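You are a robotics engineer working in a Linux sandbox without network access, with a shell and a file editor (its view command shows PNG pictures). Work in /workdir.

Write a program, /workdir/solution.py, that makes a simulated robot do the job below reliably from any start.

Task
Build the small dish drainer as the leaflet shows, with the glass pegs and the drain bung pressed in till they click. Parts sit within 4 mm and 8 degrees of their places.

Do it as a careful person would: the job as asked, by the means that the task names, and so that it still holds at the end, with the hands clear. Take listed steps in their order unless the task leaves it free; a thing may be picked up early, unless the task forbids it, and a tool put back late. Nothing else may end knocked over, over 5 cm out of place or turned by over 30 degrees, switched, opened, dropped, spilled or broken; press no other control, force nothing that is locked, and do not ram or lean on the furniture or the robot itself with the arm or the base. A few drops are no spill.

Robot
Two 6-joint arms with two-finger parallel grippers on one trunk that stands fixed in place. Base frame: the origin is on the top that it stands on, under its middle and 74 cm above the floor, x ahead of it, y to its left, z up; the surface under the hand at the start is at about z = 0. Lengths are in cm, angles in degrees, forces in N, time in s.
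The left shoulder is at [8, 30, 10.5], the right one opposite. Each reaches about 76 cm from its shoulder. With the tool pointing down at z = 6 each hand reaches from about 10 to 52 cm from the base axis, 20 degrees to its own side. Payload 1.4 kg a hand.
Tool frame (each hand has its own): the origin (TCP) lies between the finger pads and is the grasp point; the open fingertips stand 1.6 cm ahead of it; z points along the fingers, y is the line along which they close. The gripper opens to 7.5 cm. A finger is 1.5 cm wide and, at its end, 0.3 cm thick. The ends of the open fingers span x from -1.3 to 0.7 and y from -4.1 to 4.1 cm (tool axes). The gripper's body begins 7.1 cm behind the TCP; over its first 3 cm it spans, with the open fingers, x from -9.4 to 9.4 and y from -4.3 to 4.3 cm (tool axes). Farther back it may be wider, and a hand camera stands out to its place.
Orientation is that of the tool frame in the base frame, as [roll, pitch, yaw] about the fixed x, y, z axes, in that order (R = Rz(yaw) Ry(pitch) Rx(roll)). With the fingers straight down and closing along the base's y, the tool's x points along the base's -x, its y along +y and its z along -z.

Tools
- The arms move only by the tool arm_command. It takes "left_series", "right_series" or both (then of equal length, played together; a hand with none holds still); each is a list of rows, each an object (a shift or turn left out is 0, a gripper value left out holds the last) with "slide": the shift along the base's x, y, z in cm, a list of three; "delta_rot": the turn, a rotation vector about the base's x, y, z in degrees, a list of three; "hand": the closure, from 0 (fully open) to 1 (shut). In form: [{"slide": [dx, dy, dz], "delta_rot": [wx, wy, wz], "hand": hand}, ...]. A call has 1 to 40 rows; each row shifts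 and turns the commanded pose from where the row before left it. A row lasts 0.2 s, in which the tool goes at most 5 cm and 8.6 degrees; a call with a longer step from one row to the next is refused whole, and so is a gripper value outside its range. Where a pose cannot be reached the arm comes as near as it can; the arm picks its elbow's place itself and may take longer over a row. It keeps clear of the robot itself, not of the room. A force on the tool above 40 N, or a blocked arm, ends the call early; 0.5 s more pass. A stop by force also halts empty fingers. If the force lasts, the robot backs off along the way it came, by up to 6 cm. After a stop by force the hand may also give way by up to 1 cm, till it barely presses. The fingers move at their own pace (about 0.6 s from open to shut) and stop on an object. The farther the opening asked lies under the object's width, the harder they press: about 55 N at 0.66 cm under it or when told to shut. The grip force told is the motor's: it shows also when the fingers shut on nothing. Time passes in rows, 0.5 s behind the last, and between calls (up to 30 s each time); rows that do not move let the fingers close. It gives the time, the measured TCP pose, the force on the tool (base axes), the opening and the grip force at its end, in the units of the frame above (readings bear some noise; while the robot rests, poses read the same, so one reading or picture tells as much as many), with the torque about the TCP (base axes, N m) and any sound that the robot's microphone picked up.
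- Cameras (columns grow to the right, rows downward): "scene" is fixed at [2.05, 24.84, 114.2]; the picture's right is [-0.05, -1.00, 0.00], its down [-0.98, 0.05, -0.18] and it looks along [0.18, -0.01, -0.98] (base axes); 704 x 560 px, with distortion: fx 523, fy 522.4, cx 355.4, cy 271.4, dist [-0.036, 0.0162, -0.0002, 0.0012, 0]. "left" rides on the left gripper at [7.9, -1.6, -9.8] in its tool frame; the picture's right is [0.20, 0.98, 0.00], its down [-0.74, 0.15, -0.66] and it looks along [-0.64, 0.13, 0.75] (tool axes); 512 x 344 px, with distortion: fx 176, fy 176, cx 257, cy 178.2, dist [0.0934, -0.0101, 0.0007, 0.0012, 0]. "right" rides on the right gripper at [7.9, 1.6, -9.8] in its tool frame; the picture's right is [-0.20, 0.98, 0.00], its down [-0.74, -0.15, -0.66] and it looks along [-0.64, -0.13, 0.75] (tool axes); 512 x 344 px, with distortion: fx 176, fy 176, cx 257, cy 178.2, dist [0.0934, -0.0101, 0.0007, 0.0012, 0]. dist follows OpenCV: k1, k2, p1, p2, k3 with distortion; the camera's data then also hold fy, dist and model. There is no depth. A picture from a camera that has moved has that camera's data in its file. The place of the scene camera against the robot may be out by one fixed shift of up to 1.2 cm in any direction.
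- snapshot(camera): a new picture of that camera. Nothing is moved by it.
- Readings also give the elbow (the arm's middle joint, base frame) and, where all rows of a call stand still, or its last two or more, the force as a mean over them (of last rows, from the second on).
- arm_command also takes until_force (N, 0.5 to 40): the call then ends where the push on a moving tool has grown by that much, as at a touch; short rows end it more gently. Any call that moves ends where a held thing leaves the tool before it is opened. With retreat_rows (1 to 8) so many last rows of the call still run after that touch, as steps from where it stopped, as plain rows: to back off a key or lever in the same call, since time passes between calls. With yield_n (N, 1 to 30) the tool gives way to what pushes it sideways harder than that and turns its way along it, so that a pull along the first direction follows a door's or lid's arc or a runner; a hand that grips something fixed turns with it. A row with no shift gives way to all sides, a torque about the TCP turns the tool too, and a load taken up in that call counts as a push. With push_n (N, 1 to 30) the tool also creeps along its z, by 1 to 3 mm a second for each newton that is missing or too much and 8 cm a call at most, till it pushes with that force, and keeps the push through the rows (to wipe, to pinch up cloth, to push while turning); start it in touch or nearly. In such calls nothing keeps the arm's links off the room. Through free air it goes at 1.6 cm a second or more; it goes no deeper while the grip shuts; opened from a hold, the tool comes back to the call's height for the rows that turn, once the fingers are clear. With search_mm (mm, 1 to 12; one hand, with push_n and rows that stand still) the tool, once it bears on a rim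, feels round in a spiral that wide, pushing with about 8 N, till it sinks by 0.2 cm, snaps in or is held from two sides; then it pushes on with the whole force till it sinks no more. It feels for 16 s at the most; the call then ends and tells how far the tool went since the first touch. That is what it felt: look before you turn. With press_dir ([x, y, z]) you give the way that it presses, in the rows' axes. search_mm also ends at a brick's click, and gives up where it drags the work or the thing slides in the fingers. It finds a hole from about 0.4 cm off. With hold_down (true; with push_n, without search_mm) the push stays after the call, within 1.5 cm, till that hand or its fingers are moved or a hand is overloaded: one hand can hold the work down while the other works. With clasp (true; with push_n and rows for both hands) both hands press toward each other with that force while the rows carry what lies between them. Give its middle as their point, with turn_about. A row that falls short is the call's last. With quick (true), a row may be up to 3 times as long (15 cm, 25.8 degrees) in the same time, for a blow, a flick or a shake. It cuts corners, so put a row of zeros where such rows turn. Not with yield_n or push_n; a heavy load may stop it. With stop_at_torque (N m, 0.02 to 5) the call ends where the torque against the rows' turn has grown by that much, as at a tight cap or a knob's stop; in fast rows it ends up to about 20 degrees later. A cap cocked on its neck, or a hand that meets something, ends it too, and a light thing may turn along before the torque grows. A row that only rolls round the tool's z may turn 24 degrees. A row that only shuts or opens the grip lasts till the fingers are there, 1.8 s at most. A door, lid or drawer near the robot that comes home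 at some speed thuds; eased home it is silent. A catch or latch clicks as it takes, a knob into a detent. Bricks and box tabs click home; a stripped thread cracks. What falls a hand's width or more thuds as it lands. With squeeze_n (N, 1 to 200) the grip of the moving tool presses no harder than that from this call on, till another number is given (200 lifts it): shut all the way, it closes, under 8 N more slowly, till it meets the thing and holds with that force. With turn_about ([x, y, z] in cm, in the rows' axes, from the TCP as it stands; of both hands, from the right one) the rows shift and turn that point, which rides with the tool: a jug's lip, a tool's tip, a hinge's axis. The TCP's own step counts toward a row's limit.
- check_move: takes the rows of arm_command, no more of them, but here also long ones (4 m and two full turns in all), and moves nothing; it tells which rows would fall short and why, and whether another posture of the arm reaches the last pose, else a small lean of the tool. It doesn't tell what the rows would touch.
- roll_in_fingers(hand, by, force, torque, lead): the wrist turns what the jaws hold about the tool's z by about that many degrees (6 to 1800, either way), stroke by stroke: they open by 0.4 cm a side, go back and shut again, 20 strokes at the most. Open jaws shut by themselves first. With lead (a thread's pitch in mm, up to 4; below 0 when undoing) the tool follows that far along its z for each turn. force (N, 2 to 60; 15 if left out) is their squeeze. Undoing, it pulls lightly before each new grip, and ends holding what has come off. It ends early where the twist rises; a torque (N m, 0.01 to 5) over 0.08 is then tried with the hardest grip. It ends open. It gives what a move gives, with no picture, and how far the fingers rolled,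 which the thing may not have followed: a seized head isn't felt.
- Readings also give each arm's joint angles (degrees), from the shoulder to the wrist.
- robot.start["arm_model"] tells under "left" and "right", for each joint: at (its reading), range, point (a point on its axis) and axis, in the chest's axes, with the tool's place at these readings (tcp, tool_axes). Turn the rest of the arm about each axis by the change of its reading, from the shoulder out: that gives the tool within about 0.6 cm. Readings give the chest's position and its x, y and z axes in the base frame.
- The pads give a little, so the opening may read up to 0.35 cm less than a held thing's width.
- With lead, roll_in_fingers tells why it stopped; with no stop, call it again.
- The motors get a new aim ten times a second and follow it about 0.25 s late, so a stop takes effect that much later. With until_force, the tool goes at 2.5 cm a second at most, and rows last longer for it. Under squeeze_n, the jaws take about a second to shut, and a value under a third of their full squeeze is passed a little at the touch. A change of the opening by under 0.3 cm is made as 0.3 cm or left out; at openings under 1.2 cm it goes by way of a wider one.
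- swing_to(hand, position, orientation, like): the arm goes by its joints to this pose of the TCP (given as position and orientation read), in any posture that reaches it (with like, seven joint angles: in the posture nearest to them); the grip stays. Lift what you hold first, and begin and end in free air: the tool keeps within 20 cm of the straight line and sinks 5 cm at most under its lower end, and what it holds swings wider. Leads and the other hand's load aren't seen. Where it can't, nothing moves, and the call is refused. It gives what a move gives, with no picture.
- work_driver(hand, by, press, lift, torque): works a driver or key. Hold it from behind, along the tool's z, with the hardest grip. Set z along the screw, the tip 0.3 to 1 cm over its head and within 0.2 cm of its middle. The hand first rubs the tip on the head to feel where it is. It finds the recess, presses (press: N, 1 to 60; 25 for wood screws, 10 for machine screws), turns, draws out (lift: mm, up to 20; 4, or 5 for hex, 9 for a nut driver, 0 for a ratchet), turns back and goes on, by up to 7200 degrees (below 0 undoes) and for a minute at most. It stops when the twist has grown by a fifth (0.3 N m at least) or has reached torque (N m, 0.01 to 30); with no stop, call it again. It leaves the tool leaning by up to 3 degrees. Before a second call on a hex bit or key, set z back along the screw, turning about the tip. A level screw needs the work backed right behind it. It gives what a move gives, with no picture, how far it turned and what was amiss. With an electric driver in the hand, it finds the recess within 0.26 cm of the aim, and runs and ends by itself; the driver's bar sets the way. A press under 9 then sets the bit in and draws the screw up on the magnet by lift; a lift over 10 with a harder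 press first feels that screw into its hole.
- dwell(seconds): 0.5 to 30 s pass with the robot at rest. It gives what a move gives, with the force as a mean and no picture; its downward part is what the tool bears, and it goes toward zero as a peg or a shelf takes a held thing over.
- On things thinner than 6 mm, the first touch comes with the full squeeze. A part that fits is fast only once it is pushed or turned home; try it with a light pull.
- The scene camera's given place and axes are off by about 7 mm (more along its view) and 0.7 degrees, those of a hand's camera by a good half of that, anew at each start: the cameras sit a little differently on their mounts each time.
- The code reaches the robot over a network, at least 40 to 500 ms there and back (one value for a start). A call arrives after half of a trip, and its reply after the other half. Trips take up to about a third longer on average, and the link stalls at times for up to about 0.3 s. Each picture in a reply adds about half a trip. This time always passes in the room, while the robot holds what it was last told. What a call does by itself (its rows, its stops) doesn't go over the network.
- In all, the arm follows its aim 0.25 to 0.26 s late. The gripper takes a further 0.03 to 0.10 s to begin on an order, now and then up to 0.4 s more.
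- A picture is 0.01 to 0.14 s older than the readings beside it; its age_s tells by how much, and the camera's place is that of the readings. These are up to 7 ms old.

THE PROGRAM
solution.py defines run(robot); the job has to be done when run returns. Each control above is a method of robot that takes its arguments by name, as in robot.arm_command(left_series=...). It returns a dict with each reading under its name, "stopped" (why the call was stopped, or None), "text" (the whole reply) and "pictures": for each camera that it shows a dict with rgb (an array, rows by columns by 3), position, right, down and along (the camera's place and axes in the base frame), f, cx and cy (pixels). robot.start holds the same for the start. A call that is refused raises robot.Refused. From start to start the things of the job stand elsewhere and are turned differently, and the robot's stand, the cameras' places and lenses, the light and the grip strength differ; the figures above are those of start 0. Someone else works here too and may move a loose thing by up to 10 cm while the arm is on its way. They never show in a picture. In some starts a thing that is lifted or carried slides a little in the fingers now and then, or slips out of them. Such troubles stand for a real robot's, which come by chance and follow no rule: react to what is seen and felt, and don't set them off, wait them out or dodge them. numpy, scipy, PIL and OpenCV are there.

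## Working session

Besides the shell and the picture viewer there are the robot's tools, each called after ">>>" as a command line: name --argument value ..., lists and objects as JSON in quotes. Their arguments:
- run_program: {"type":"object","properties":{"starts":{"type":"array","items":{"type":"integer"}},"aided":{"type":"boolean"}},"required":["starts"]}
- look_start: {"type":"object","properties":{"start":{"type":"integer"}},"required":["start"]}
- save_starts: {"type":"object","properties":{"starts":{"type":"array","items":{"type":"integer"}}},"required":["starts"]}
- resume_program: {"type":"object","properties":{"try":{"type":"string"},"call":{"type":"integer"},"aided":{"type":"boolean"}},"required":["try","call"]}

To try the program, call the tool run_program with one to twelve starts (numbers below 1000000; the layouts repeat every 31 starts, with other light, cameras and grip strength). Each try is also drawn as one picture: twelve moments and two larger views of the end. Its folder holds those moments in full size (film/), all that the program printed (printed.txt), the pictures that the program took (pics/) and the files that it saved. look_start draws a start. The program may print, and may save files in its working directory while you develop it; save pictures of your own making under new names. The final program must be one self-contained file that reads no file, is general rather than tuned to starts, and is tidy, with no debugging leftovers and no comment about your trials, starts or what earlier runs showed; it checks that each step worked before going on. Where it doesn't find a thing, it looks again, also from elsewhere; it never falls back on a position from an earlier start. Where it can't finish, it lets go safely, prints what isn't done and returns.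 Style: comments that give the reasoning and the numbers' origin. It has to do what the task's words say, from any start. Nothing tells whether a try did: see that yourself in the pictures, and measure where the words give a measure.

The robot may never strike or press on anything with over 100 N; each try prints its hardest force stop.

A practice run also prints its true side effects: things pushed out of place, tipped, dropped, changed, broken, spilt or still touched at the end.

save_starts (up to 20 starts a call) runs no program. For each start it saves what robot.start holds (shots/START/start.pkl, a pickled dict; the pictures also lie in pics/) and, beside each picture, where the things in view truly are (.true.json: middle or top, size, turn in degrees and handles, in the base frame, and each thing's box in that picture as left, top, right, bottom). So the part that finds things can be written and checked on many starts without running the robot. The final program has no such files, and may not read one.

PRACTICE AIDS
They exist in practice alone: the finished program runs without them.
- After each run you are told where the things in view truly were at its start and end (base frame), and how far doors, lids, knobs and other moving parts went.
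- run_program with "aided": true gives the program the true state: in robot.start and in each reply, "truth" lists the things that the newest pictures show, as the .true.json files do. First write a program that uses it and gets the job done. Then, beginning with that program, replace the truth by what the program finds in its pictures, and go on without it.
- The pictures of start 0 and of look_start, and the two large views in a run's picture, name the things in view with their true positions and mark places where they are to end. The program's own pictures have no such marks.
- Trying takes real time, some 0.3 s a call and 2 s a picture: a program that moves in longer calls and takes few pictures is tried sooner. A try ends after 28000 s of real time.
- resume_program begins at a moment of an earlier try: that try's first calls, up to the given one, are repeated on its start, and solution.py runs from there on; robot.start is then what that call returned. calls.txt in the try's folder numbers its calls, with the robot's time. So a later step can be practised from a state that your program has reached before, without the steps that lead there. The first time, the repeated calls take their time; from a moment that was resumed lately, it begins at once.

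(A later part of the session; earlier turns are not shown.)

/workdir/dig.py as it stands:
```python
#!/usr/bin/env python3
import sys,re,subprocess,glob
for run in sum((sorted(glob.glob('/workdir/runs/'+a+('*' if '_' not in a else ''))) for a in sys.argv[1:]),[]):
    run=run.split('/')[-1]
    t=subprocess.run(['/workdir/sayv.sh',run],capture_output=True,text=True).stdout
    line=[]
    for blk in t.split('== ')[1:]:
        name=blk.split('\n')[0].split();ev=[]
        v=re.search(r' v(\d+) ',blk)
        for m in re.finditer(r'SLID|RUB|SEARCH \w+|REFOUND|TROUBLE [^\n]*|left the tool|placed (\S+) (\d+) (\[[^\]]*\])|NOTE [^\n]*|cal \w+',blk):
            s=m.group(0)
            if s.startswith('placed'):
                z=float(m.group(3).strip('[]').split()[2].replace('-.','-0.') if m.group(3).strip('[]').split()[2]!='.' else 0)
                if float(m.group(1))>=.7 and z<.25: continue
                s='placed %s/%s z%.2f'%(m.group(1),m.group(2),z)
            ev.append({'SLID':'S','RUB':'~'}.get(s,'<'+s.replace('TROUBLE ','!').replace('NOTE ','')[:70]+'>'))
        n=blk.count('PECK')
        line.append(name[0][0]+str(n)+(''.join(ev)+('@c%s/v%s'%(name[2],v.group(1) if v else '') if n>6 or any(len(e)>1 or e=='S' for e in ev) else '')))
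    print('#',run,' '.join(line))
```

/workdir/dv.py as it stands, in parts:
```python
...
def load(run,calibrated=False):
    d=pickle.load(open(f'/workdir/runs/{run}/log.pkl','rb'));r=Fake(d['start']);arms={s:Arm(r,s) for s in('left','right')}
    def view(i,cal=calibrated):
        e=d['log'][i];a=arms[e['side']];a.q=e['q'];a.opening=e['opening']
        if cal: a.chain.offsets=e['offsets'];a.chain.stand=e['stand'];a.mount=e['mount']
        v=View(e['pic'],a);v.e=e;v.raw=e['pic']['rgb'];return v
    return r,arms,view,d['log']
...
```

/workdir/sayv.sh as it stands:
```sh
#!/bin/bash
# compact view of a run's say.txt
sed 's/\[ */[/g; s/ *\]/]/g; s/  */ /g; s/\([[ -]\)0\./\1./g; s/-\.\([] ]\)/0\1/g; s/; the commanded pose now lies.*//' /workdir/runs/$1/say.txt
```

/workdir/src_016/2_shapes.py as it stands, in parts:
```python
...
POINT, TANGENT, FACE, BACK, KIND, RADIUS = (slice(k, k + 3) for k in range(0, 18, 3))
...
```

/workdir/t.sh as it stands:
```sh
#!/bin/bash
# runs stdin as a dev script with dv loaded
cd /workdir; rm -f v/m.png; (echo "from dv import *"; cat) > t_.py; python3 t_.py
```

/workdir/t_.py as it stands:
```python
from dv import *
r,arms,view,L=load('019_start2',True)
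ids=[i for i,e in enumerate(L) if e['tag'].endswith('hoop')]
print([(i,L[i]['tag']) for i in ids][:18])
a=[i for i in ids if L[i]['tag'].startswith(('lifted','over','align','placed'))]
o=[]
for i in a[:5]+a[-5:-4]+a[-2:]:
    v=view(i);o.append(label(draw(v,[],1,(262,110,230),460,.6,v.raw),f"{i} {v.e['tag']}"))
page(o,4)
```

```bash
cd /workdir; ./dig.py 020
```

```text
# 020_start0 r1 r1 h2 h2 h1 h1 h1 h1 h1 c2 d10<placed .63/46 z-0.20>@c301/v91 p2 p1S@c407/v110 p1 p1 b1
# 020_start12 r1 r2~ h1 h1 h1 h1 h1 h1 h1<placed .76/88 z0.27>@c240/v75 c0<!the cup is not at its place>@c266/v83 c3<SEARCH cup>S~@c273/v86 d11<placed .64/47 z-0.75><not home>@c310/v94 d0<placed .65/46 z-0.59><not home>@c383/v105 d0<not home>@c403/v110 d0 p1 p1S@c469/v128 p1 p1<placed .87/79 z0.32>@c525/v144 b0<!the fingers shut to 2.62 cm on the bung>@c553/v152 b0<!the fingers shut to 2.62 cm on the bung>@c564/v154 b0<!the fingers shut to 2.62 cm on the bung>@c575/v156 b0<!the fingers shut to 2.6 cm on the bung>@c586/v158
# 020_start15 r2~ r1 h1 h1 h3 h1 h1 h6<early .39>@c220/v67 h1 c2 d8<placed .69/45 z-0.25>@c322/v92 p1S@c380/v102 p1 p1 p1 b0<!the fingers shut to 2.62 cm on the bung>@c492/v134 b0<!the fingers shut to 2.62 cm on the bung>@c503/v136 b0<!the fingers shut to 2.62 cm on the bung>@c514/v138 b1
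# 020_start16 r2~<not home>@c22/v11 r0<not home>@c61/v19 r0<not home>@c81/v24 r0<not home>@c102/v29
# 020_start20 r1 r2 h3 h10<early 1.15><placed .68/88 z0.36>@c115/v35 h2 h0<DROPPED 227>@c217/v54
# 020_start26 r1 r0<!the rail is not at its place>@c48/v19 r2<SEARCH rail>@c60/v23 h1 h1 h1 h1 h1 h1 h1 c4~S~@c272/v87 d3<cal right>@c315/v100 p2<placed .90/78 z0.26>@c359/v108 p1<not home>@c394/v116 p0<placed .90/78 z0.36>@c419/v124 p1 p1 b0<!the fingers met something on their way down>@c491/v145 b1
# 020_start3 r2~ r1 h11@c83/v27 h1 h1 h1 h1<placed .75/88 z0.29>@c235/v62 h1 h1<placed .77/88 z0.31>@c288/v78 c2<SEARCH cup>~@c313/v87 d5<!the base is not at its place>@c346/v95 d0<SEARCH base><!the base is not at its place>@c391/v105 d0<SEARCH base>@c411/v111 p1 p1 p1 p1S@c511/v140 b1
# 020_start30 r1 r4S~~@c48/v19 h2 h1 h2 h8<early .40>@c178/v52 h2 h1 h1 c1 d1 p1 p1 p1 p1<placed .88/78 z0.29>@c464/v126 b1
# 020_start4 r1 r2~ h2 h1 h1<placed .81/88 z0.25>@c139/v43 h1 h1 h11<early .55>@c217/v67 h1 c2 d3 p1 p1 p1 p11S@c468/v126 b1
# 020_start5 r0<!the fingers met something on their way down>@c22/v11 r0<!the fingers shut to 1.76 cm on the rail>@c38/v14 r0<!the rail is not at its place>@c50/v16 r0<SEARCH rail><!the rail is not at its place>@c54/v20
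# 020_start8 r1 r2~<not home>@c48/v19 r0 h1 h1 h2 h1 h1 h1 h1 c0<DROPPED 294>@c282/v88
# 020_start9 r1 r1 h1 h1 h1 h1 h1 h1<placed .84/88 z0.34>@c206/v67 h14<early 1.43>@c231/v75 c2 d16<early .33><not home>@c346/v95 d0<not home>@c441/v108 d0<placed .55/49 z-0.96><not home>@c461/v113 d0<placed .61/49 z-0.96><not home>@c481/v118
```

```bash
cd /workdir && ./sayv.sh 020_start5 | cut -c1-260; ./sayv.sh 020_start16 | cut -c1-260 | head -40
```

```text
cal left [.97 .97 .99 .98 .92 .98 .99 .96 .97 .94 .97] [-.57 .74 -.21 2.64 -1.23 -.92] [. . -.47 .05 -1.39 1.45 -1.95 -.94]
rail (array([47.64, 53.12]), 90); rail (array([47.83, 22.17]), 90); hoop stand (array([20.13, 67.92]), 3); cup (array([21.26, 10.52]), 99); peg stand (array([39.45, 6.92]), 21); divider stand (array([28.07, .03]), 82); bung (array([10.32, 12.95]), 0); 
== rail 0 22
 v11 rail .99 115 [.26 -.21 .16 -.03 -.29 .23] v12 rail 1.00 117 [.26 -.21 .35 0 -.28 -.13] L2.70 >30 t88 l p [47.84 56.27 4.91] z [.01 .17 -.98] F [2.4 1.8 -.4] op 3.43 ['left hand out of reach, approached as far as the arm can: row 4 (row 4: joint 4 at its e
 L0.97 L0.78 v13 rail .92 152 [.17 .13 .32 .54 -.14 .21] >33 t94 l p [47.37 56.12 5.02] z [. .16 -.99] F [2.9 1.9 .3] op 3.43 ['left hand out of reach, approached as far as the arm can: row 2 (row 2: joint 4 at its end (1 is at the shoulder); short by .8 cm an
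 L1.27 L0.15 >35 t98 l p [48.38 56.88 5.26] z [.03 .19 -.98] F [-2.1 -.8 -2.5] op 3.43 ['left hand out of reach, approached as far as the arm can: row 2 (row 2: joint 4 at its end (1 is at the shoulder); short by .9 cm and 1.0 degrees)']
 L0.70 >36 t101 l p [46.77 56.07 3.79] z [-.03 .14 -.99] F [-4.3 -2.6 -.7] op 3.43 {'until_force': 14} stopped in row 10 (left hand): the force on the tool changed by as much as was asked 

TROUBLE the fingers met something on their way down
== rail 1 38
 v14 rail .99 151 [-.5 .69 .36 .1 -.31 .13] v15 rail .84 164 [.15 .05 .3 .33 -.27 .06] L1.74 L0.19 L0.21
TROUBLE the fingers shut to 1.76 cm on the rail
== rail 2 50
 v16 rail .41 147 [.73 .32 -.13 .05 .04 -2.68]
TROUBLE the rail is not at its place
== rail 3 54
 SEARCH rail
 v20 rail .50 116 [.99 .48 -.03 .07 .01 .34]
TROUBLE the rail is not at its place
cal left [.94 .99 .99 .99 .99 1. 1. .95 1. .94 .96] [. 1.07 -.67 1.43 .33 1.88] [. 0 -.33 .15 -1.12 -.51 -.48 -.15]
rail (array([48.56, 22.71]), 90); rail (array([46.72, -6.92]), 92); hoop stand (array([33.88, 38.57]), 8); cup (array([22.19, -19.82]), 92); peg stand (array([38.47, -19.46]), 1); divider stand (array([32.25, -32.37]), 91); bung (array([17.08, -30.19]), 0); 
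== rail 0 22
 v11 rail 1.00 188 [.34 -.34 .13 -.04 .05 .54] v12 rail .90 216 [. .05 -.03 .34 -.15 -.39] L0.37 L0.25 L0.04
 v13 rail .82 112 [-.05 -.2 .01 -.17 -.35 -.49] raw [.11 .01 -.15 .42 -.26 .33] shut 2.16 [.11 .01 -.15 .42 -.26 .33] axis [0 . -1.] x [-.01 -1. 0] [3.33 39.09 76.3 64.15 89.54 91.03]
 held .87 .84 112 [.01 . -.01 -.04 -.23 -.05] [.03 .01 -.03 -.06 -.59 -.12]2.17 [.2 .3 -2.8]
 v15 base .99 208 [-.2 -.2 -.07 -.01 .14 -.21] held .85 .84 112 [.01 0 -.01 .09 -.18 -.11] [.03 . -.03 .05 -.48 -.16]
 v16 base 1.00 174 [-.01 .13 -.03 .25 .14 -.05] held .88 .88 112 [-.01 . .02 -.01 -.04 -.08] [-.01 0 .03 . -.04 -.09] off [-.18 -.45 3.76 -.56 -.07 -1.19]
 L0.33 v17 base .95 110 [.02 .08 -.01 .07 .07 .04] held .90 .91 112 [-.01 . .02 -.03 -.03 -.09] [-.01 0 .03 -.02 -.03 -.09] off [-.32 .23 3.03 .72 .94 .02]
 L0.38 L0.13 L0.15 >46 t106 l p [35.9 11.85 4.09] z [.01 . -1.] F [.3 -.9 1.2] op 2.17 {'until_force': 4} stopped in row 17 (left hand): the force on the tool changed by as much as was asked 
 PECK [. .] [-.02 -.12 1.4 .08 -.17 -.01] [.3 -.9 1.2] 2.17
 L0.33 L0.14 L0.14 >51 t117 l p [35.97 11.8 4.06] z [.01 .01 -1.] F [-.2 .7 .9] op 2.17 {'until_force': 4} stopped in row 7 (left hand): the force on the tool changed by as much as was asked 
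 PECK [. .] [.02 -.06 1.37 -.11 .04 .19] [-.2 .7 .9] 2.17
 >52 t120 l p [36.04 11.81 3.34] z [.02 .02 -1.] F [-1.8 1.8 .2] op 2.16 {'push_n': 8, 'press_dir': [0, 0, -1], 'search_mm': 4} stopped in row 8 (left hand): it sank and bears again, or is held from two sides ['the left tool went since the first touch: [.01, -
 RUB [-.02 .03 .66 .53 .93 .28]
 >53 t121 l p [36.06 11.84 3.35] z [.02 .02 -1.] F [-1.9 -.8 1.1] op 2.16 {'until_force': 5} stopped in row 4 (left hand): the force on the tool changed by as much as was asked 
 DOWN [-.04 .05 .67 .42 .84 .38]
 >54 t124 l p [36.05 11.82 3.3] z [.02 .02 -1.] F [-1.7 -.1 5.9] op 2.16 {'push_n': 8, 'press_dir': [0, 0, -1]} 
 >55 t126 l p [36.08 11.81 3.32] z [.02 .02 -1.] F [-1.4 1. 2.4] op 2.16 {'push_n': 1, 'press_dir': [0, 0, -1]} 
 >56 t128 l p [36.08 11.8 3.3] z [.02 .02 -1.] F [-2.2 -.8 7.9] op 2.16 {'push_n': 10, 'press_dir': [0, 0, -1]} 
 >57 t130 l p [36.1 11.79 3.35] z [.02 .02 -1.] F [-2.9 1.1 .8] op 2.16 {'push_n': 1, 'press_dir': [0, 0, -1]} 
 v18 base .99 373 [0 -.06 -.09 -.09 .16 -.02] placed .98 163 [-.04 -.03 0 -.34 .98 -.04]
NOTE not home
== rail 1 61
 v19 base .88 458 [-.15 -.06 -.04 .13 .09 .22] v20 base .87 417 [.05 .13 -.04 .5 -.1 -.03] L0.26 L0.05
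 v21 base .77 210 [.11 .02 -.14 .19 -.06 .32] raw [-.03 . .15 .44 .24 .12] shut 2.15 [-.03 . .15 .44 .24 .12] axis [.01 -.01 -1.] x [.01 1. -.01] [36.68 23.65 95.57 59.08 89.01 -55.52]
 v22 base .99 94 [-.08 .25 0 .22 -.03 -.22] held .79 .94 116 [-.03 -.01 .03 -.06 .52 .04] [-.05 .02 -.06 -.04 2.81 .6] off [.08 -.25 .73 -.1 .49 .31]
 >73 t153 l p [35.88 11.87 3.74] z [.01 -.01 -1.] F [-.4 .6 1.3] op 2.15 {'until_force': 5} stopped in row 3 (left hand): the force on the tool changed by as much as was asked 
 DOWN [.19 -.18 .73 -.03 .46 .24]
 >74 t155 l p [35.91 11.89 3.69] z [.01 -.01 -1.] F [-1.8 .6 6.9] op 2.15 {'push_n': 8, 'press_dir': [0, 0, -1]} 
 >75 t157 l p [35.93 11.91 3.7] z [.01 -.01 -1.] F [-2.4 .6 5.1] op 2.15 {'push_n': 1, 'press_dir': [0, 0, -1]} 
 >76 t159 l p [35.91 11.9 3.68] z [.01 -.01 -1.] F [-.7 -.1 8.7] op 2.15 {'push_n': 10, 'press_dir': [0, 0, -1]} 
 >77 t162 l p [35.93 11.91 3.72] z [.01 -.01 -1.] F [-2.6 1.7 1.5] op 2.15 {'push_n': 1, 'press_dir': [0, 0, -1]} 
 v23 base .89 373 [.12 -.1 -.28 -.03 -.23 -.01] placed 1.00 166 [-.04 -.06 .09 -.41 1.23 .17]
NOTE not home
== rail 2 81
 v24 base .80 458 [-.04 -.04 -.22 .38 -.22 .35] v25 base .79 415 [.13 .17 -.15 .52 -.33 -.08] L0.36 L0.16 L0.02
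 v26 base .73 210 [.32 .03 -.16 .47 -.2 .07] raw [-.24 -.01 .1 .14 .19 .01] shut 2.15 [-.24 -.01 .1 .14 .19 .01] axis [.01 -.01 -1.] x [.01 1. -.01] [36.6 23.23 96.31 58.71 88.93 -55.58]
 v27 base .97 93 [-.02 .35 -.01 .28 -.03 -.43] held .78 .92 116 [-.02 -.01 .03 -.03 .49 .14] [-.04 .02 -.06 0 2.78 .67] off [.11 -.33 .71 .16 .32 .61]
 >94 t187 l p [35.82 12.08 3.7] z [.01 -.01 -1.] F [-.4 .6 1.3] op 2.15 {'until_force': 5} stopped in row 4 (left hand): the force on the tool changed by as much as was asked 
```

```bash
cd /workdir && cat > part.sh <<'E'
#!/bin/bash
# part.sh RUN KIND [from] [to]: compact log of these blocks
./sayv.sh $1 | awk -v k="$2" -v a="${3:-1}" -v b="${4:-99}" '/^== /{on=0; if($2==k){n++; on=(n>=a&&n<=b)}} on' | sed -E "s/stopped in row.*asked//; s/ L[0-9.]+//g; s/ x \[[^]]*\]//; s/ raw \[[^]]*\]//; s/, 'press_dir': \[0, 0, -1\]//" | grep -v "^ >.*until_force': 4} *$" | cut -c1-${W:-230}
E
chmod +x part.sh; ./part.sh 020_start9 divider 1 2; ./part.sh 020_start12 divider 1 1
```

```text
== divider 0 346
 v95 divider stand .93 101 [.47 .29 .11 .17 .08 -.68] v96 divider stand .91 116 [-.02 .11 .27 .22 .26 .12]
 v97 divider stand 1.00 93 [-.1 .11 .31 .12 .3 .32] shut .3 [-.11 .02 .03 0 -.1 -.23] axis [.14 -.28 -.95] [51.31 38.85 57.75 65.41 87.37 -11.85]
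 held .90 .92 52 [.03 .02 -.01 .17 -.07 .01] [.32 .06 -.11 .35 -1.53 .12]0.3 [-2.9 4.3 -2.5]
 v99 base 1.00 91 [.19 .06 -.06 -.1 -.06 .12] site .99 119 [-.05 -.15 . . 0 .08] held .83 .82 52 [-.04 0 .01 -.05 .11 .16] [-.35 -.03 -.03 -.13 2.2 .04]
 v100 base .98 61 [.05 -.07 -.03 -.11 -.13 .14] site .95 126 [-.05 -.05 0 .01 -.01 -.25] held .98 .98 52 [-.02 .02 . .02 .05 .07] [-.16 . -.05 -.01 .45 -.01] off [-.01 -.17 10.26 -2.07 .46 .5]
 v101 base 1.00 71 [.01 -.09 -.03 -.18 -.17 .05] site .94 127 [-.04 -.07 -.01 .01 -.01 -.21] held .88 .88 52 [-.01 .01 0 .03 .01 .21] [-.07 . -.05 .02 .07 .17] off [-.07 .13 9.7 .11 -.08 -.33]
 PECK [. .] [-.23 -.13 7.6 .19 .26 .13] [-1.8 .8 -2.6] .3
 PECK [. .] [.02 -.03 8. -.11 -.04 -.18] [-1.3 1.6 -2.] .3
 PECK [-.04 .] [.01 .02 8.12 -.09 -.14 .02] [-1.1 .7 -1.3] .3
 v102 base 1.00 70 [.11 -.08 -.04 -.13 -.17 -.18] site .94 127 [-.11 -.05 -.01 .01 -.01 -.27] held .92 .96 52 [-.01 .05 0 .17 .06 .1] [-.36 . -.44 .01 1.99 -.02] off [-.12 -.24 9.1 -.7 .21 .26]
 PECK [-.04 -.04] [-.06 .12 8.12 -.19 .1 .14] [.4 -.1 3.3] .3
 PECK [. -.08] [-.12 -.07 8.16 0 .2 .08] [-1.7 1.1 -1.9] .3
 PECK [-.04 -.04] [.03 -.05 8.12 -.1 .11 .21] [-2.7 . -2.2] .3
 v103 base .99 69 [.15 -.03 -.06 -.09 -.19 -.16] site .94 127 [-.12 -.03 -.01 .01 -.01 -.31] held .94 .98 52 [-.01 .05 0 .16 .06 .09] [-.34 . -.45 .01 1.79 -.02] off [-.16 -.23 9.13 -.91 .41 .19]
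 PECK [-.04 -.08] [-.04 .05 8.16 .03 -.13 .02] [-2.4 .9 -1.8] .3
 PECK [-.08 .16] [.23 -.02 8.15 -.18 .09 .09] [-.9 1.5 -1.9] .3
 PECK [-.12 .12] [.18 .09 8.14 -.07 .08 .25] [-2.5 .8 -1.4] .3
 v104 base .92 72 [.26 .17 -.09 .15 -.09 -.97] site .94 127 [-.36 -.3 .02 0 -.01 1.05] held .92 .96 52 [-.01 .05 0 .17 .05 .11] [-.32 .01 -.45 .05 1.71 .01] off [-.09 -.15 9.14 -.66 .55 -.17]
 PECK [-.04 -.16] [-.17 -.04 8.13 -.2 .16 .14] [-3.2 1.7 -1.8] .3
 PECK [.16 .] [.07 -.3 8.15 -.22 -.03 .25] [-2.5 .2 -.9] .3
 PECK [.16 -.04] [-.09 -.28 8.16 -.22 .38 -.15] [-1.7 2. -1.3] .3
 v105 base .93 70 [.14 .13 -.1 .07 -.05 -.34] site .95 126 [-.34 -.36 .03 0 -.02 1.23] held .96 1.00 52 [. .06 -.01 .17 .01 .09] [-.25 .02 -.51 .08 1.14 .01] off [-.14 -.5 9.08 -1.19 .73 -.16]
 PECK [-.16 .08] [.15 .14 8.19 -.09 .36 .33] [-2. 1. -2.2] .3
 PECK [-.12 -.16] [-.09 .1 8.16 -.09 -.15 -.08] [-3. 1.2 -.8] .3
 PECK [.12 .12] [.12 -.26 8.43 -.29 -.03 .09] [-1.3 1.8 -1.6] .3
NOTE early .33
 v106 base .92 71 [.02 .08 -.09 .04 .03 -.13] site .94 126 [-.36 -.36 .03 . -.02 1.2] held .94 .96 1.00 52 [. .07 -.01 .22 0 .12] [-.33 .02 -.46 .07 1.77 .03] off [.01 -.49 9.4 -1.14 .36 .34]
 PECK [.12 -.04] [-.03 -.12 6.55 .04 -.28 .08] [2.6 -.5 1.3] .3
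 >433 t837 l p [32.51 15.99 11.2] z [.02 -.31 -.95] F [.6 -.8 3.4] op .3 {'until_force': 5}  
 DOWN [-.07 -.07 .89 -.53 -.08 .04]
 >434 t839 l p [32.54 16.03 11.09] z [.02 -.31 -.95] F [.5 -.6 10.5] op .3 {'push_n': 10} 
 >435 t841 l p [32.57 15.98 11.17] z [.02 -.31 -.95] F [-.7 .5 2.9] op .3 {'push_n': 1} 
 >436 t843 l p [32.58 16.03 11.09] z [.02 -.31 -.95] F [-2.1 -.1 11.4] op .3 {'push_n': 12} 
 >437 t846 l p [32.6 15.96 11.15] z [.02 -.31 -.95] F [.8 -.3 4.7] op .3 {'push_n': 1} 
 v107 base .81 86 [-.01 .12 -.07 -.07 .01 -.12] placed .71 49 [.11 -.08 -1.04 .36 .79 .61]
NOTE not home
== divider 1 441
 v108 base .83 264 [-.23 -.47 -.27 .3 -.89 1.81] v109 base .87 263 [.43 .01 -.27 .3 -.94 -.24]
 v110 base .77 241 [.38 .1 -.24 .4 -.75 .31] shut .3 [.03 .04 .06 .04 .11 -.25] axis [.01 -.32 -.95] [25.69 2.39 104. 64.44 75.03 -61.92]
 v111 base .98 98 [.33 .33 -.04 .14 -.19 -.58] site .99 121 [-.16 -.09 -.04 0 -.02 .01] held .78 .89 18 [-.01 .1 0 .15 .02 -.09] [-1.09 .04 -.7 .16 5.41 -.1] off [-.09 .09 .84 -.12 .55 .54]
 >453 t867 l p [32.58 15.88 11.24] z [.02 -.32 -.95] F [-1.1 1.2 -.4] op .3 {'until_force': 5}  
 DOWN [-.13 -.02 .81 -.17 .6 .46]
 >454 t869 l p [32.55 15.87 11.19] z [.02 -.32 -.95] F [-.2 .1 10.3] op .3 {'push_n': 10} 
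 >455 t871 l p [32.58 15.84 11.24] z [.02 -.32 -.95] F [-1.6 .2 5.1] op .3 {'push_n': 1} 
 >456 t874 l p [32.55 15.86 11.17] z [.02 -.32 -.95] F [-.5 .9 15.1] op .3 {'push_n': 12} 
 >457 t876 l p [32.55 15.81 11.21] z [.02 -.32 -.95] F [1.3 .2 4.2] op .3 {'push_n': 1} 
 v112 base 1.00 11 [.05 .18 0 .05 -.02 -.06] placed .76 49 [.02 -.04 -.95 -.43 .35 .11]
NOTE not home
== divider 0 310
 v94 divider stand 1.00 101 [-.28 .29 .15 .05 .24 -.9] v95 divider stand .97 101 [-.13 .02 .12 .09 .26 .12]
 v96 divider stand .99 93 [-.19 .02 .31 -.3 .3 .34] shut .31 [-.13 .03 -.26 -.35 .05 -.12] axis [.03 -.31 -.95] [60.54 24.42 81.06 59.65 79.12 -23.37]
 held .98 .96 52 [.03 .08 -.01 .43 -.05 .02] [.09 .09 -.29 .46 -.4 .07]0.29 [-.9 2.5 -2.2]
 v98 base .97 92 [.14 -.21 -.01 -.19 -.1 -.07] site .75 122 [-.07 -.23 .03 .01 . .41] held .92 .92 52 [-.03 .07 .01 .24 .07 .17] [-.23 .05 -.02 .23 .81 .09]
 v99 base .99 78 [.04 -.11 .02 -.15 -.07 .23] site .89 128 [-.12 -.08 .02 . .01 -.08] held .98 1.00 52 [-.02 .09 .01 .36 .05 .01] [-.19 .07 . .36 .82 -.03] off [-.1 .11 10.15 -1.96 .61 .18]
 v100 base .92 85 [.05 -.08 .03 -.14 -.1 .03] site .92 127 [-.12 -.11 .02 . . .] held .98 .98 52 [-.01 .09 . .36 .02 .02] [-.11 .08 -.05 .37 .29 -.02] off [.17 .11 9.77 .07 -.26 .23]
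 PECK [. .] [0 -.11 7.59 .62 .17 .17] [-2. .1 -1.2] .29
 PECK [-.04 .] [-.07 -.11 7.6 -.14 .56 -.06] [-2.7 1.9 -1.6] .29
 PECK [-.04 .] [.02 -.07 7.61 -.24 .37 .18] [-2. .4 -1.1] .29
 v101 base .93 80 [.09 -.07 .05 -.12 -.13 -.02] site .96 127 [-.17 -.08 .02 .01 . -.01] held .98 .96 52 [-.02 .09 .01 .43 .07 .1] [-.18 .08 .01 .43 1.14 .04] off [-.29 -.24 9.12 -.77 .39 .1]
 PECK [-.08 .] [-.01 -.04 7.58 -.33 .58 .27] [-2.7 .3 -1.8] .29
 PECK [-.12 .] [-.02 -.03 7.56 -.24 .38 .35] [-2.5 1.1 -1.5] .29
 PECK [-.12 .04] [-.03 .04 7.55 -.42 -.02 -.08] [-2.3 1.3 -1.8] .29
 v102 base .97 80 [.05 -.05 .03 -.16 -.05 .02] site .95 126 [-.17 -.14 .02 . . .27] held .98 1.00 52 [-.02 .09 .01 .37 .05 .04] [-.23 .07 .02 .33 1.12 -.03] off [-.29 -.15 9.22 -1.04 .39 -.28]
 PECK [-.04 .16] [.21 .01 8.09 -.34 .04 -.02] [-2.9 2.2 -2.4] .29
 PECK [-.08 -.16] [-.13 -.05 7.59 -.44 .06 -.08] [-2.2 1.6 -1.6] .29
 PECK [-.16 .08] [.15 .25 8.12 .13 -.04 .02] [-1.8 -.1 -2.5] .29
 v103 base .95 84 [.12 -.03 .01 -.04 -.1 -.22] site .94 127 [-.15 -.16 .03 0 .01 .3] held 1.00 .98 52 [-.01 .09 . .39 .04 -.03] [-.15 .08 -.01 .39 .87 -.05] off [-.1 -.08 9.1 -.71 .44 .1]
 PECK [-.12 .08] [.1 .19 8.19 -.02 .39 .03] [.6 -.5 2.7] .31
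 PECK [.12 .12] [.16 -.17 6.63 -.11 0 .18] [1.9 -.3 1.2] .31
 >375 t786 l p [30.79 12.54 10.73] z [-.02 -.31 -.95] F [-1.9 1.2 -.5] op .31 {'until_force': 5}  
 DOWN [.08 -.25 .59 -.3 -.1 .06]
 >376 t789 l p [30.76 12.55 10.64] z [-.02 -.31 -.95] F [-1.4 1.3 9.7] op .31 {'push_n': 10} 
 >377 t791 l p [30.79 12.53 10.69] z [-.02 -.31 -.95] F [-1.7 -.4 3.] op .31 {'push_n': 1} 
 >378 t793 l p [30.77 12.54 10.63] z [-.01 -.31 -.95] F [.6 . 14.3] op .31 {'push_n': 12} 
 >379 t795 l p [30.82 12.52 10.68] z [-.02 -.31 -.95] F [-.8 -.4 2.4] op .31 {'push_n': 1} 
 v104 base .76 93 [.21 .34 -.03 0 -.04 -.94] placed .64 47 [.14 -.12 -.75 .38 .7 .4]
NOTE not home
```

```bash
cd /workdir && for s in 0 15 26 3 30 4; do echo "# $s"; ./part.sh 020_start$s divider 1 1 | grep -E "PECK|DOWN|shut|push|placed|site" | sed -E 's/.* site/ site/; s/held.*off/off/; s/.* shut/ shut/' | cut -c1-130; done; ./t.sh <<'E'
for run in ('020_start9','020_start12'):
    r,arms,view,L=load(run,True)
    for i,e in enumerate(L):
        if 'divider' in e['tag']:
            print(run,i,e['tag'],[(t['name'][-7:],t['centre'],t['yaw'],t['tilt']) for t in e['truth'] if 'cup' in t['name']])
E
```

```text
# 0
 shut .31 [-.06 .03 -.04 -.41 .02 -.31] axis [.11 -.29 -.95] [59.98 23.54 82.15 60.3 85.17 -6.27]
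 site .97 94 [-.31 -.3 -.01 . -.01 .94] held .87 .87 52 [-.01 .05 0 .16 .03 -.05] [-.21 .04 -.04 .18 1.03 -.04]
 site .97 120 [-.32 -.37 .02 .01 0 .98] off [-.54 .06 10.38 -4.87 1.92 .17]
 site .97 123 [-.34 -.37 .03 . 0 1.01] off [.02 -.14 9.6 -2.27 .7 .75]
 PECK [. .] [-.06 .13 7.76 -1.77 .92 .37] [-2.5 1. -1.7] .31
 PECK [. .] [.26 .21 8.18 .12 -.41 .13] [-1.1 -.3 .7] .31
 PECK [. .] [-.04 .25 7.7 .65 .09 -.2] [-2.4 1.2 -1.7] .31
 site .96 122 [-.36 -.34 .03 .01 0 .92] off [-.2 .12 8.79 -.96 .88 -.5]
 PECK [. .] [.01 .31 7.65 .42 -.01 .] [-.1 .9 1.6] .31
 PECK [. .] [-.06 .21 7.65 .51 -.02 -.33] [-2.5 .2 -1.3] .31
 PECK [. .] [-.06 .02 7.61 .32 .07 -.18] [-2.4 2. -2.6] .31
 site .98 123 [-.36 -.35 .04 .01 -.01 .98] off [-.18 -.16 9.01 -1.08 .82 -.41]
 PECK [.04 .04] [.1 .2 7.64 .41 .07 .16] [-1.9 -.3 -.5] .31
 PECK [.04 .04] [.07 .18 7.67 .7 -.03 -.04] [-2.6 .8 -1.5] .31
 PECK [.04 .04] [.09 .2 7.67 .31 .07 .09] [-2.2 -.2 -.3] .31
 site .96 124 [-.36 -.37 .02 .01 -.01 1.02] off [-.03 .01 8.84 -.93 .7 -.07]
 PECK [.04 .04] [0 .07 6.45 .79 .02 -.1] [2.9 -1.7 1.4] .31
 DOWN [-.22 . .1 -.1 .56 -.45]
 v101 base .84 69 [-.07 .12 -.05 -.04 .03 -.13] placed .63 46 [.17 -.08 -.2 .09 .73 -.23]
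# 15
 shut .31 [-.2 .01 .01 -.4 -.07 -.25] axis [-.09 -.3 -.95] [56.85 32.76 67.84 68.14 73.56 -44.26]
 site .96 112 [-.11 -.04 . 0 0 .16] held .85 .92 52 [-.03 .04 .01 .13 .07 -.07] [-.36 .03 .17 .1 1.83 -.16]
 site .99 127 [-.36 -.13 .01 -.01 -.01 .71] off [.03 .11 10.17 -4.11 .73 1.7]
 site .98 127 [-.37 -.13 . -.01 -.01 .69] off [-.16 -.13 9.79 -1.33 -.05 -.01]
 PECK [. .] [.11 .23 8.18 -.61 -.21 .36] [-.1 -.2 2.2] .3
 PECK [. .] [.07 .07 8.17 .26 -.07 -.16] [2.2 -.4 3.8] .3
 PECK [. .] [-.05 -.07 8.17 -.04 .01 -.05] [-2.3 .6 -.4] .3
 site .96 126 [-.38 -.13 .01 -.01 -.01 .74] off [.07 -.3 9.03 -.75 -.01 -.07]
 PECK [.04 .04] [.1 -.04 8.13 .27 -.09 .08] [-2.8 -.3 -1.1] .3
 PECK [.04 .] [-.31 -.14 7.64 .14 .21 -.09] [-2.7 1. -2.] .3
 PECK [.04 .] [.09 -.05 8.14 -.01 -.39 .19] [1.9 -1.4 4.] .3
 site .98 125 [-.38 -.15 .02 -.01 -.01 .87] off [.08 -.22 8.96 -.36 -.21 -.17]
 PECK [.08 -.04] [-.26 0 7.64 .21 .31 -.11] [-2.2 .4 -.8] .3
 PECK [.08 -.04] [-.27 -.18 6.4 .22 .31 -.21] [2.3 -.4 .4] .3
 DOWN [-.26 .02 .08 -.18 .78 -.08]
 v101 base .79 84 [.06 .09 -.08 -.15 0 -.26] placed .69 45 [.14 -.09 -.25 -.06 .7 .26]
# 26
 shut .32 [.09 .03 -.05 -.32 .12 -.24] axis [-.03 .2 -.98] [20.77 -22.43 127.59 69.26 78.54 -77.62]
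 site .99 121 [.09 -.02 . .01 -.01 -.02] held 1.00 1.00 53 [. -.03 . -.11 .01 -.21] [-.05 -.03 .04 -.12 .52 -.16]
 site .99 126 [.1 -.13 .01 .01 0 .39] off [.2 .04 10.23 -1.25 -1.4 -.23]
 site .99 125 [.1 -.12 . .01 0 .31] off [-.25 -.01 9.59 -.38 .8 -.74]
 PECK [. .] [-.48 .33 8.13 .71 .71 -.13] [1.9 3. 5.2] .32
 PECK [. .] [. -.08 7.66 -.15 -.1 -.13] [-1.5 -2. -1.3] .32
 PECK [-.04 .] [.11 -.03 6.65 -.06 -.09 -.01] [3. 2.9 1.7] .32
 DOWN [.01 .02 .04 -.16 -.19 -.04]
 v107 base .89 293 [.05 .13 .19 .04 .15 -.13] placed .77 48 [. -.01 -.22 -.3 -.16 -.25]
# 3
 shut .29 [.07 .02 .13 -.44 -.18 -.33] axis [.06 -.3 -.95] [51.86 15.39 92.51 55.97 81.43 -24.17]
 site .86 111 [.02 -.18 . . .01 .27] held .75 .79 53 [-.02 .06 .01 .29 .04 -.08] [-.2 .06 .08 .29 1.21 -.09]
 site .94 122 [.01 -.12 -.01 .01 .02 .02] off [.07 -.25 10.26 -4.71 .48 1.28]
 site .98 123 [-.02 -.06 .02 .01 .02 -.09] off [.06 .23 9.64 -1.35 -.04 .21]
 PECK [. .] [.02 .17 7.62 -.65 .42 .16] [-2.6 .2 -2.6] .29
 PECK [. .] [-.04 .01 7.59 .01 .02 -.35] [-2. .9 -.8] .29
 PECK [.04 .] [-.14 -.08 7.6 .3 .02 -.24] [-2.7 .5 -1.6] .29
 site .98 121 [-.08 .01 .03 .01 .02 -.22] off [-.24 -.38 9.12 -.98 .4 .05]
 PECK [.04 .04] [.06 -.01 7.59 .29 -.22 .03] [-2.1 -.1 -.9] .29
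 PECK [.08 .] [-.11 -.19 6.31 .39 -.02 -.1] [2.7 1. 1.5] .29
 DOWN [-.2 -.12 .03 -.28 .18 -.39]
# 30
 shut .3 [.01 . .07 .29 -.17 -.11] axis [.02 -.31 -.95] [62.21 26.74 76.85 61.33 81.79 -23.4]
 site .97 111 [-.09 -.07 0 . . -.13] held .96 .98 53 [-.03 -.03 .01 -.21 .06 .13] [-.21 -.05 .03 -.24 .78 .05]
 site .98 126 [-.12 .02 -.02 .01 0 -.57] off [.03 -.05 10.23 -3.83 .67 1.57]
 site .98 127 [-.11 .01 -.02 .01 0 -.47] off [. .12 9.61 -1.09 .27 -.1]
 PECK [. .] [-.03 .2 6.32 -.38 .41 .23] [1.9 -.6 1.] .3
 DOWN [-.08 -.01 .06 -.48 .41 -.04]
 v101 base .90 10 [.11 -.03 .01 -.03 -.05 .23] placed .78 46 [.02 .05 -.33 -.72 .34 -.11]
# 4
 shut .31 [.08 .02 .28 -.22 .13 -.15] axis [.01 -.32 -.95] [59.57 29.33 72.25 60.06 83.59 -31.57]
 site 1.00 122 [-.06 .01 .01 . . .05] held .81 .80 53 [-.02 .06 . .21 .06 .02] [-.39 .03 .02 .19 2.5 -.08]
 site 1.00 124 [-.09 .1 .01 . 0 -.31] off [-.25 .06 10.36 -2.52 .51 .41]
 site .94 125 [-.08 .07 0 0 0 -.19] off [-.05 -.32 9.72 -.37 .38 .29]
 PECK [. .] [-.22 .06 7.68 .51 .16 -.08] [-1.9 2. -1.5] .31
 PECK [. .] [.06 -.12 8.12 -.48 -.16 .27] [-1.9 2. -1.5] .31
 PECK [. .] [.03 -.03 6.54 -.08 .02 .07] [2.8 -.5 1.] .31
 DOWN [-.05 -.06 .07 -.25 .23 .23]
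 v101 base .90 10 [.02 -.13 .01 -.05 -.01 .33] placed .83 46 [.03 .04 -.23 -.48 .43 -.1]
020_start9 95 hover divider [('ery cup', [32.9, 16.2, 5.1], -89.0, 0), ('divider', [35.6, -6.3, 5.7], -63.0, 0)]
020_start9 96 near divider [('ery cup', [32.9, 16.2, 5.1], -89.0, 0), ('divider', [35.6, -6.3, 5.7], -63.0, 0)]
020_start9 97 shut divider [('ery cup', [32.9, 16.2, 5.1], -89.0, 0), ('divider', [35.5, -6.3, 5.7], -63.0, 0)]
020_start9 98 lifted divider [('ery cup', [32.9, 16.2, 5.1], -89.0, 0), ('divider', [35.9, -6.7, 8.5], -63.0, 1)]
020_start9 99 over divider [('ery cup', [32.9, 16.2, 5.1], -89.0, 0), ('divider', [32.0, 20.0, 19.1], -85.0, 8)]
020_start9 100 align divider [('ery cup', [32.9, 16.2, 5.1], -89.0, 0), ('divider', [32.9, 16.3, 16.7], -89.0, 2)]
020_start9 101 align divider [('ery cup', [32.9, 16.2, 5.1], -89.0, 0), ('divider', [32.8, 16.2, 16.2], -89.0, 0)]
020_start9 102 align divider [('ery cup', [32.9, 16.3, 5.1], -89.0, 0), ('divider', [33.2, 16.3, 15.1], -89.0, 2)]
020_start9 103 align divider [('ery cup', [32.9, 16.3, 5.1], -89.0, 0), ('divider', [33.1, 16.2, 15.1], -89.0, 2)]
020_start9 104 align divider [('ery cup', [33.0, 16.3, 5.1], -89.0, 0), ('divider', [33.1, 16.4, 15.1], -89.0, 2)]
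020_start9 105 align divider [('ery cup', [33.0, 16.3, 5.1], -88.0, 0), ('divider', [33.4, 16.3, 15.0], -89.0, 3)]
020_start9 106 align divider [('ery cup', [33.0, 16.3, 5.1], -89.0, 0), ('divider', [33.4, 16.4, 15.1], -88.0, 3)]
020_start9 107 placed divider [('ery cup', [32.9, 16.3, 5.1], -89.0, 0), ('divider', [33.0, 16.3, 6.5], -89.0, 0)]
020_start9 108 hover divider [('ery cup', [32.9, 16.3, 5.1], -89.0, 0), ('divider', [33.0, 16.3, 6.5], -89.0, 0)]
020_start9 109 near divider [('ery cup', [32.9, 16.3, 5.1], -89.0, 0), ('divider', [33.0, 16.3, 6.5], -89.0, 0)]
020_start9 110 shut divider [('ery cup', [32.9, 16.3, 5.1], -88.0, 0), ('divider', [32.9, 16.3, 6.5], -88.0, 1)]
020_start9 111 shut divider [('ery cup', [32.9, 16.3, 5.1], -88.0, 0), ('divider', [32.9, 16.3, 6.5], -88.0, 1)]
020_start9 112 placed divider [('ery cup', [33.0, 16.3, 5.1], -88.0, 0), ('divider', [33.0, 16.2, 6.5], -88.0, 0)]
020_start9 113 hover divider [('ery cup', [33.0, 16.3, 5.1], -88.0, 0), ('divider', [33.0, 16.2, 6.5], -88.0, 0)]
020_start9 114 near divider [('ery cup', [33.0, 16.3, 5.1], -88.0, 0), ('divider', [33.0, 16.2, 6.5], -88.0, 0)]
020_start9 115 shut divider [('ery cup', [32.9, 16.3, 5.1], -88.0, 0), ('divider', [32.9, 16.2, 6.5], -88.0, 1)]
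020_start9 116 shut divider [('ery cup', [32.9, 16.3, 5.1], -88.0, 0), ('divider', [32.9, 16.2, 6.5], -88.0, 1)]
020_start9 117 placed divider [('ery cup', [33.0, 16.3, 5.1], -88.0, 0), ('divider', [33.0, 16.2, 6.5], -88.0, 0)]
020_start9 118 hover divider [('ery cup', [33.0, 16.3, 5.1], -88.0, 0), ('divider', [33.0, 16.2, 6.5], -88.0, 0)]
020_start9 119 near divider [('ery cup', [33.0, 16.3, 5.1], -88.0, 0), ('divider', [33.0, 16.2, 6.5], -88.0, 0)]
020_start9 120 shut divider [('ery cup', [32.9, 16.3, 5.1], -88.0, 0), ('divider', [32.9, 16.2, 6.5], -88.0, 1)]
020_start9 121 shut divider [('ery cup', [32.9, 16.3, 5.1], -88.0, 0), ('divider', [32.9, 16.2, 6.5], -88.0, 1)]
020_start9 122 placed divider [('ery cup', [33.0, 16.2, 5.1], -88.0, 0), ('divider', [33.0, 16.2, 6.5], -88.0, 0)]
020_start12 94 hover divider [('ery cup', [29.9, 11.8, 5.1], 85.0, 0), ('divider', [24.8, -6.7, 5.7], -86.0, 0)]
020_start12 95 near divider [('ery cup', [29.9, 11.8, 5.1], 85.0, 0), ('divider', [24.8, -6.7, 5.7], -86.0, 0)]
020_start12 96 shut divider [('ery cup', [29.9, 11.8, 5.1], 85.0, 0), ('divider', [24.7, -6.6, 5.7], -86.0, 0)]
020_start12 97 lifted divider [('ery cup', [29.9, 11.8, 5.1], 85.0, 0), ('divider', [24.9, -7.0, 8.3], -86.0, 1)]
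020_start12 98 over divider [('ery cup', [29.9, 11.8, 5.1], 85.0, 0), ('divider', [29.7, 15.4, 19.1], -92.0, 8)]
020_start12 99 align divider [('ery cup', [29.9, 11.8, 5.1], 85.0, 0), ('divider', [29.6, 11.9, 16.6], -95.0, 2)]
020_start12 100 align divider [('ery cup', [29.9, 11.8, 5.1], 85.0, 0), ('divider', [29.8, 12.1, 16.2], -95.0, 0)]
020_start12 101 align divider [('ery cup', [29.9, 11.8, 5.1], 85.0, 0), ('divider', [30.0, 11.7, 15.6], -95.0, 1)]
020_start12 102 align divider [('ery cup', [29.9, 11.8, 5.1], 85.0, 0), ('divider', [29.9, 11.7, 15.7], -96.0, 1)]
020_start12 103 align divider [('ery cup', [29.9, 11.8, 5.1], 85.0, 0), ('divider', [29.9, 11.9, 15.6], -95.0, 1)]
020_start12 104 placed divider [('ery cup', [29.9, 11.8, 5.1], 85.0, 0), ('divider', [29.9, 11.8, 6.5], -95.0, 0)]
020_start12 105 hover divider [('ery cup', [29.9, 11.8, 5.1], 85.0, 0), ('divider', [29.9, 11.8, 6.5], -95.0, 0)]
020_start12 106 near divider [('ery cup', [29.9, 11.8, 5.1], 85.0, 0), ('divider', [29.9, 11.8, 6.5], -95.0, 0)]
020_start12 107 shut divider [('ery cup', [29.9, 11.8, 5.1], 85.0, 0), ('divider', [29.8, 11.8, 6.5], -95.0, 1)]
020_start12 108 shut divider [('ery cup', [29.9, 11.8, 5.1], 85.0, 0), ('divider', [29.8, 11.8, 6.5], -95.0, 1)]
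020_start12 109 placed divider [('ery cup', [29.9, 11.8, 5.1], 85.0, 0), ('divider', [30.0, 11.7, 6.5], -95.0, 0)]
020_start12 110 hover divider [('ery cup', [29.9, 11.8, 5.1], 85.0, 0), ('divider', [30.0, 11.7, 6.5], -95.0, 0)]
020_start12 111 near divider [('ery cup', [29.9, 11.8, 5.1], 85.0, 0), ('divider', [30.0, 11.7, 6.5], -95.0, 0)]
020_start12 112 shut divider [('ery cup', [29.9, 11.8, 5.1], 85.0, 0), ('divider', [29.8, 11.7, 6.5], -95.0, 1)]
020_start12 113 shut divider [('ery cup', [29.9, 11.8, 5.1], 85.0, 0), ('divider', [29.8, 11.7, 6.5], -95.0, 1)]
020_start12 114 placed divider [('ery cup', [29.9, 11.8, 5.1], 85.0, 0), ('divider', [29.9, 11.7, 6.5], -95.0, 0)]
020_start12 115 hover divider [('ery cup', [29.9, 11.8, 5.1], 85.0, 0), ('divider', [29.9, 11.7, 6.5], -95.0, 0)]
020_start12 116 near divider [('ery cup', [29.9, 11.8, 5.1], 85.0, 0), ('divider', [29.9, 11.7, 6.5], -95.0, 0)]
020_start12 117 shut divider [('ery cup', [29.8, 11.7, 5.1], 85.0, 0), ('divider', [29.8, 11.7, 6.5], -95.0, 1)]
020_start12 118 shut divider [('ery cup', [29.8, 11.7, 5.1], 85.0, 0), ('divider', [29.8, 11.7, 6.5], -95.0, 0)]
020_start12 119 placed divider [('ery cup', [29.9, 11.7, 5.1], 85.0, 0), ('divider', [29.9, 11.7, 6.5], -95.0, 0)]
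```

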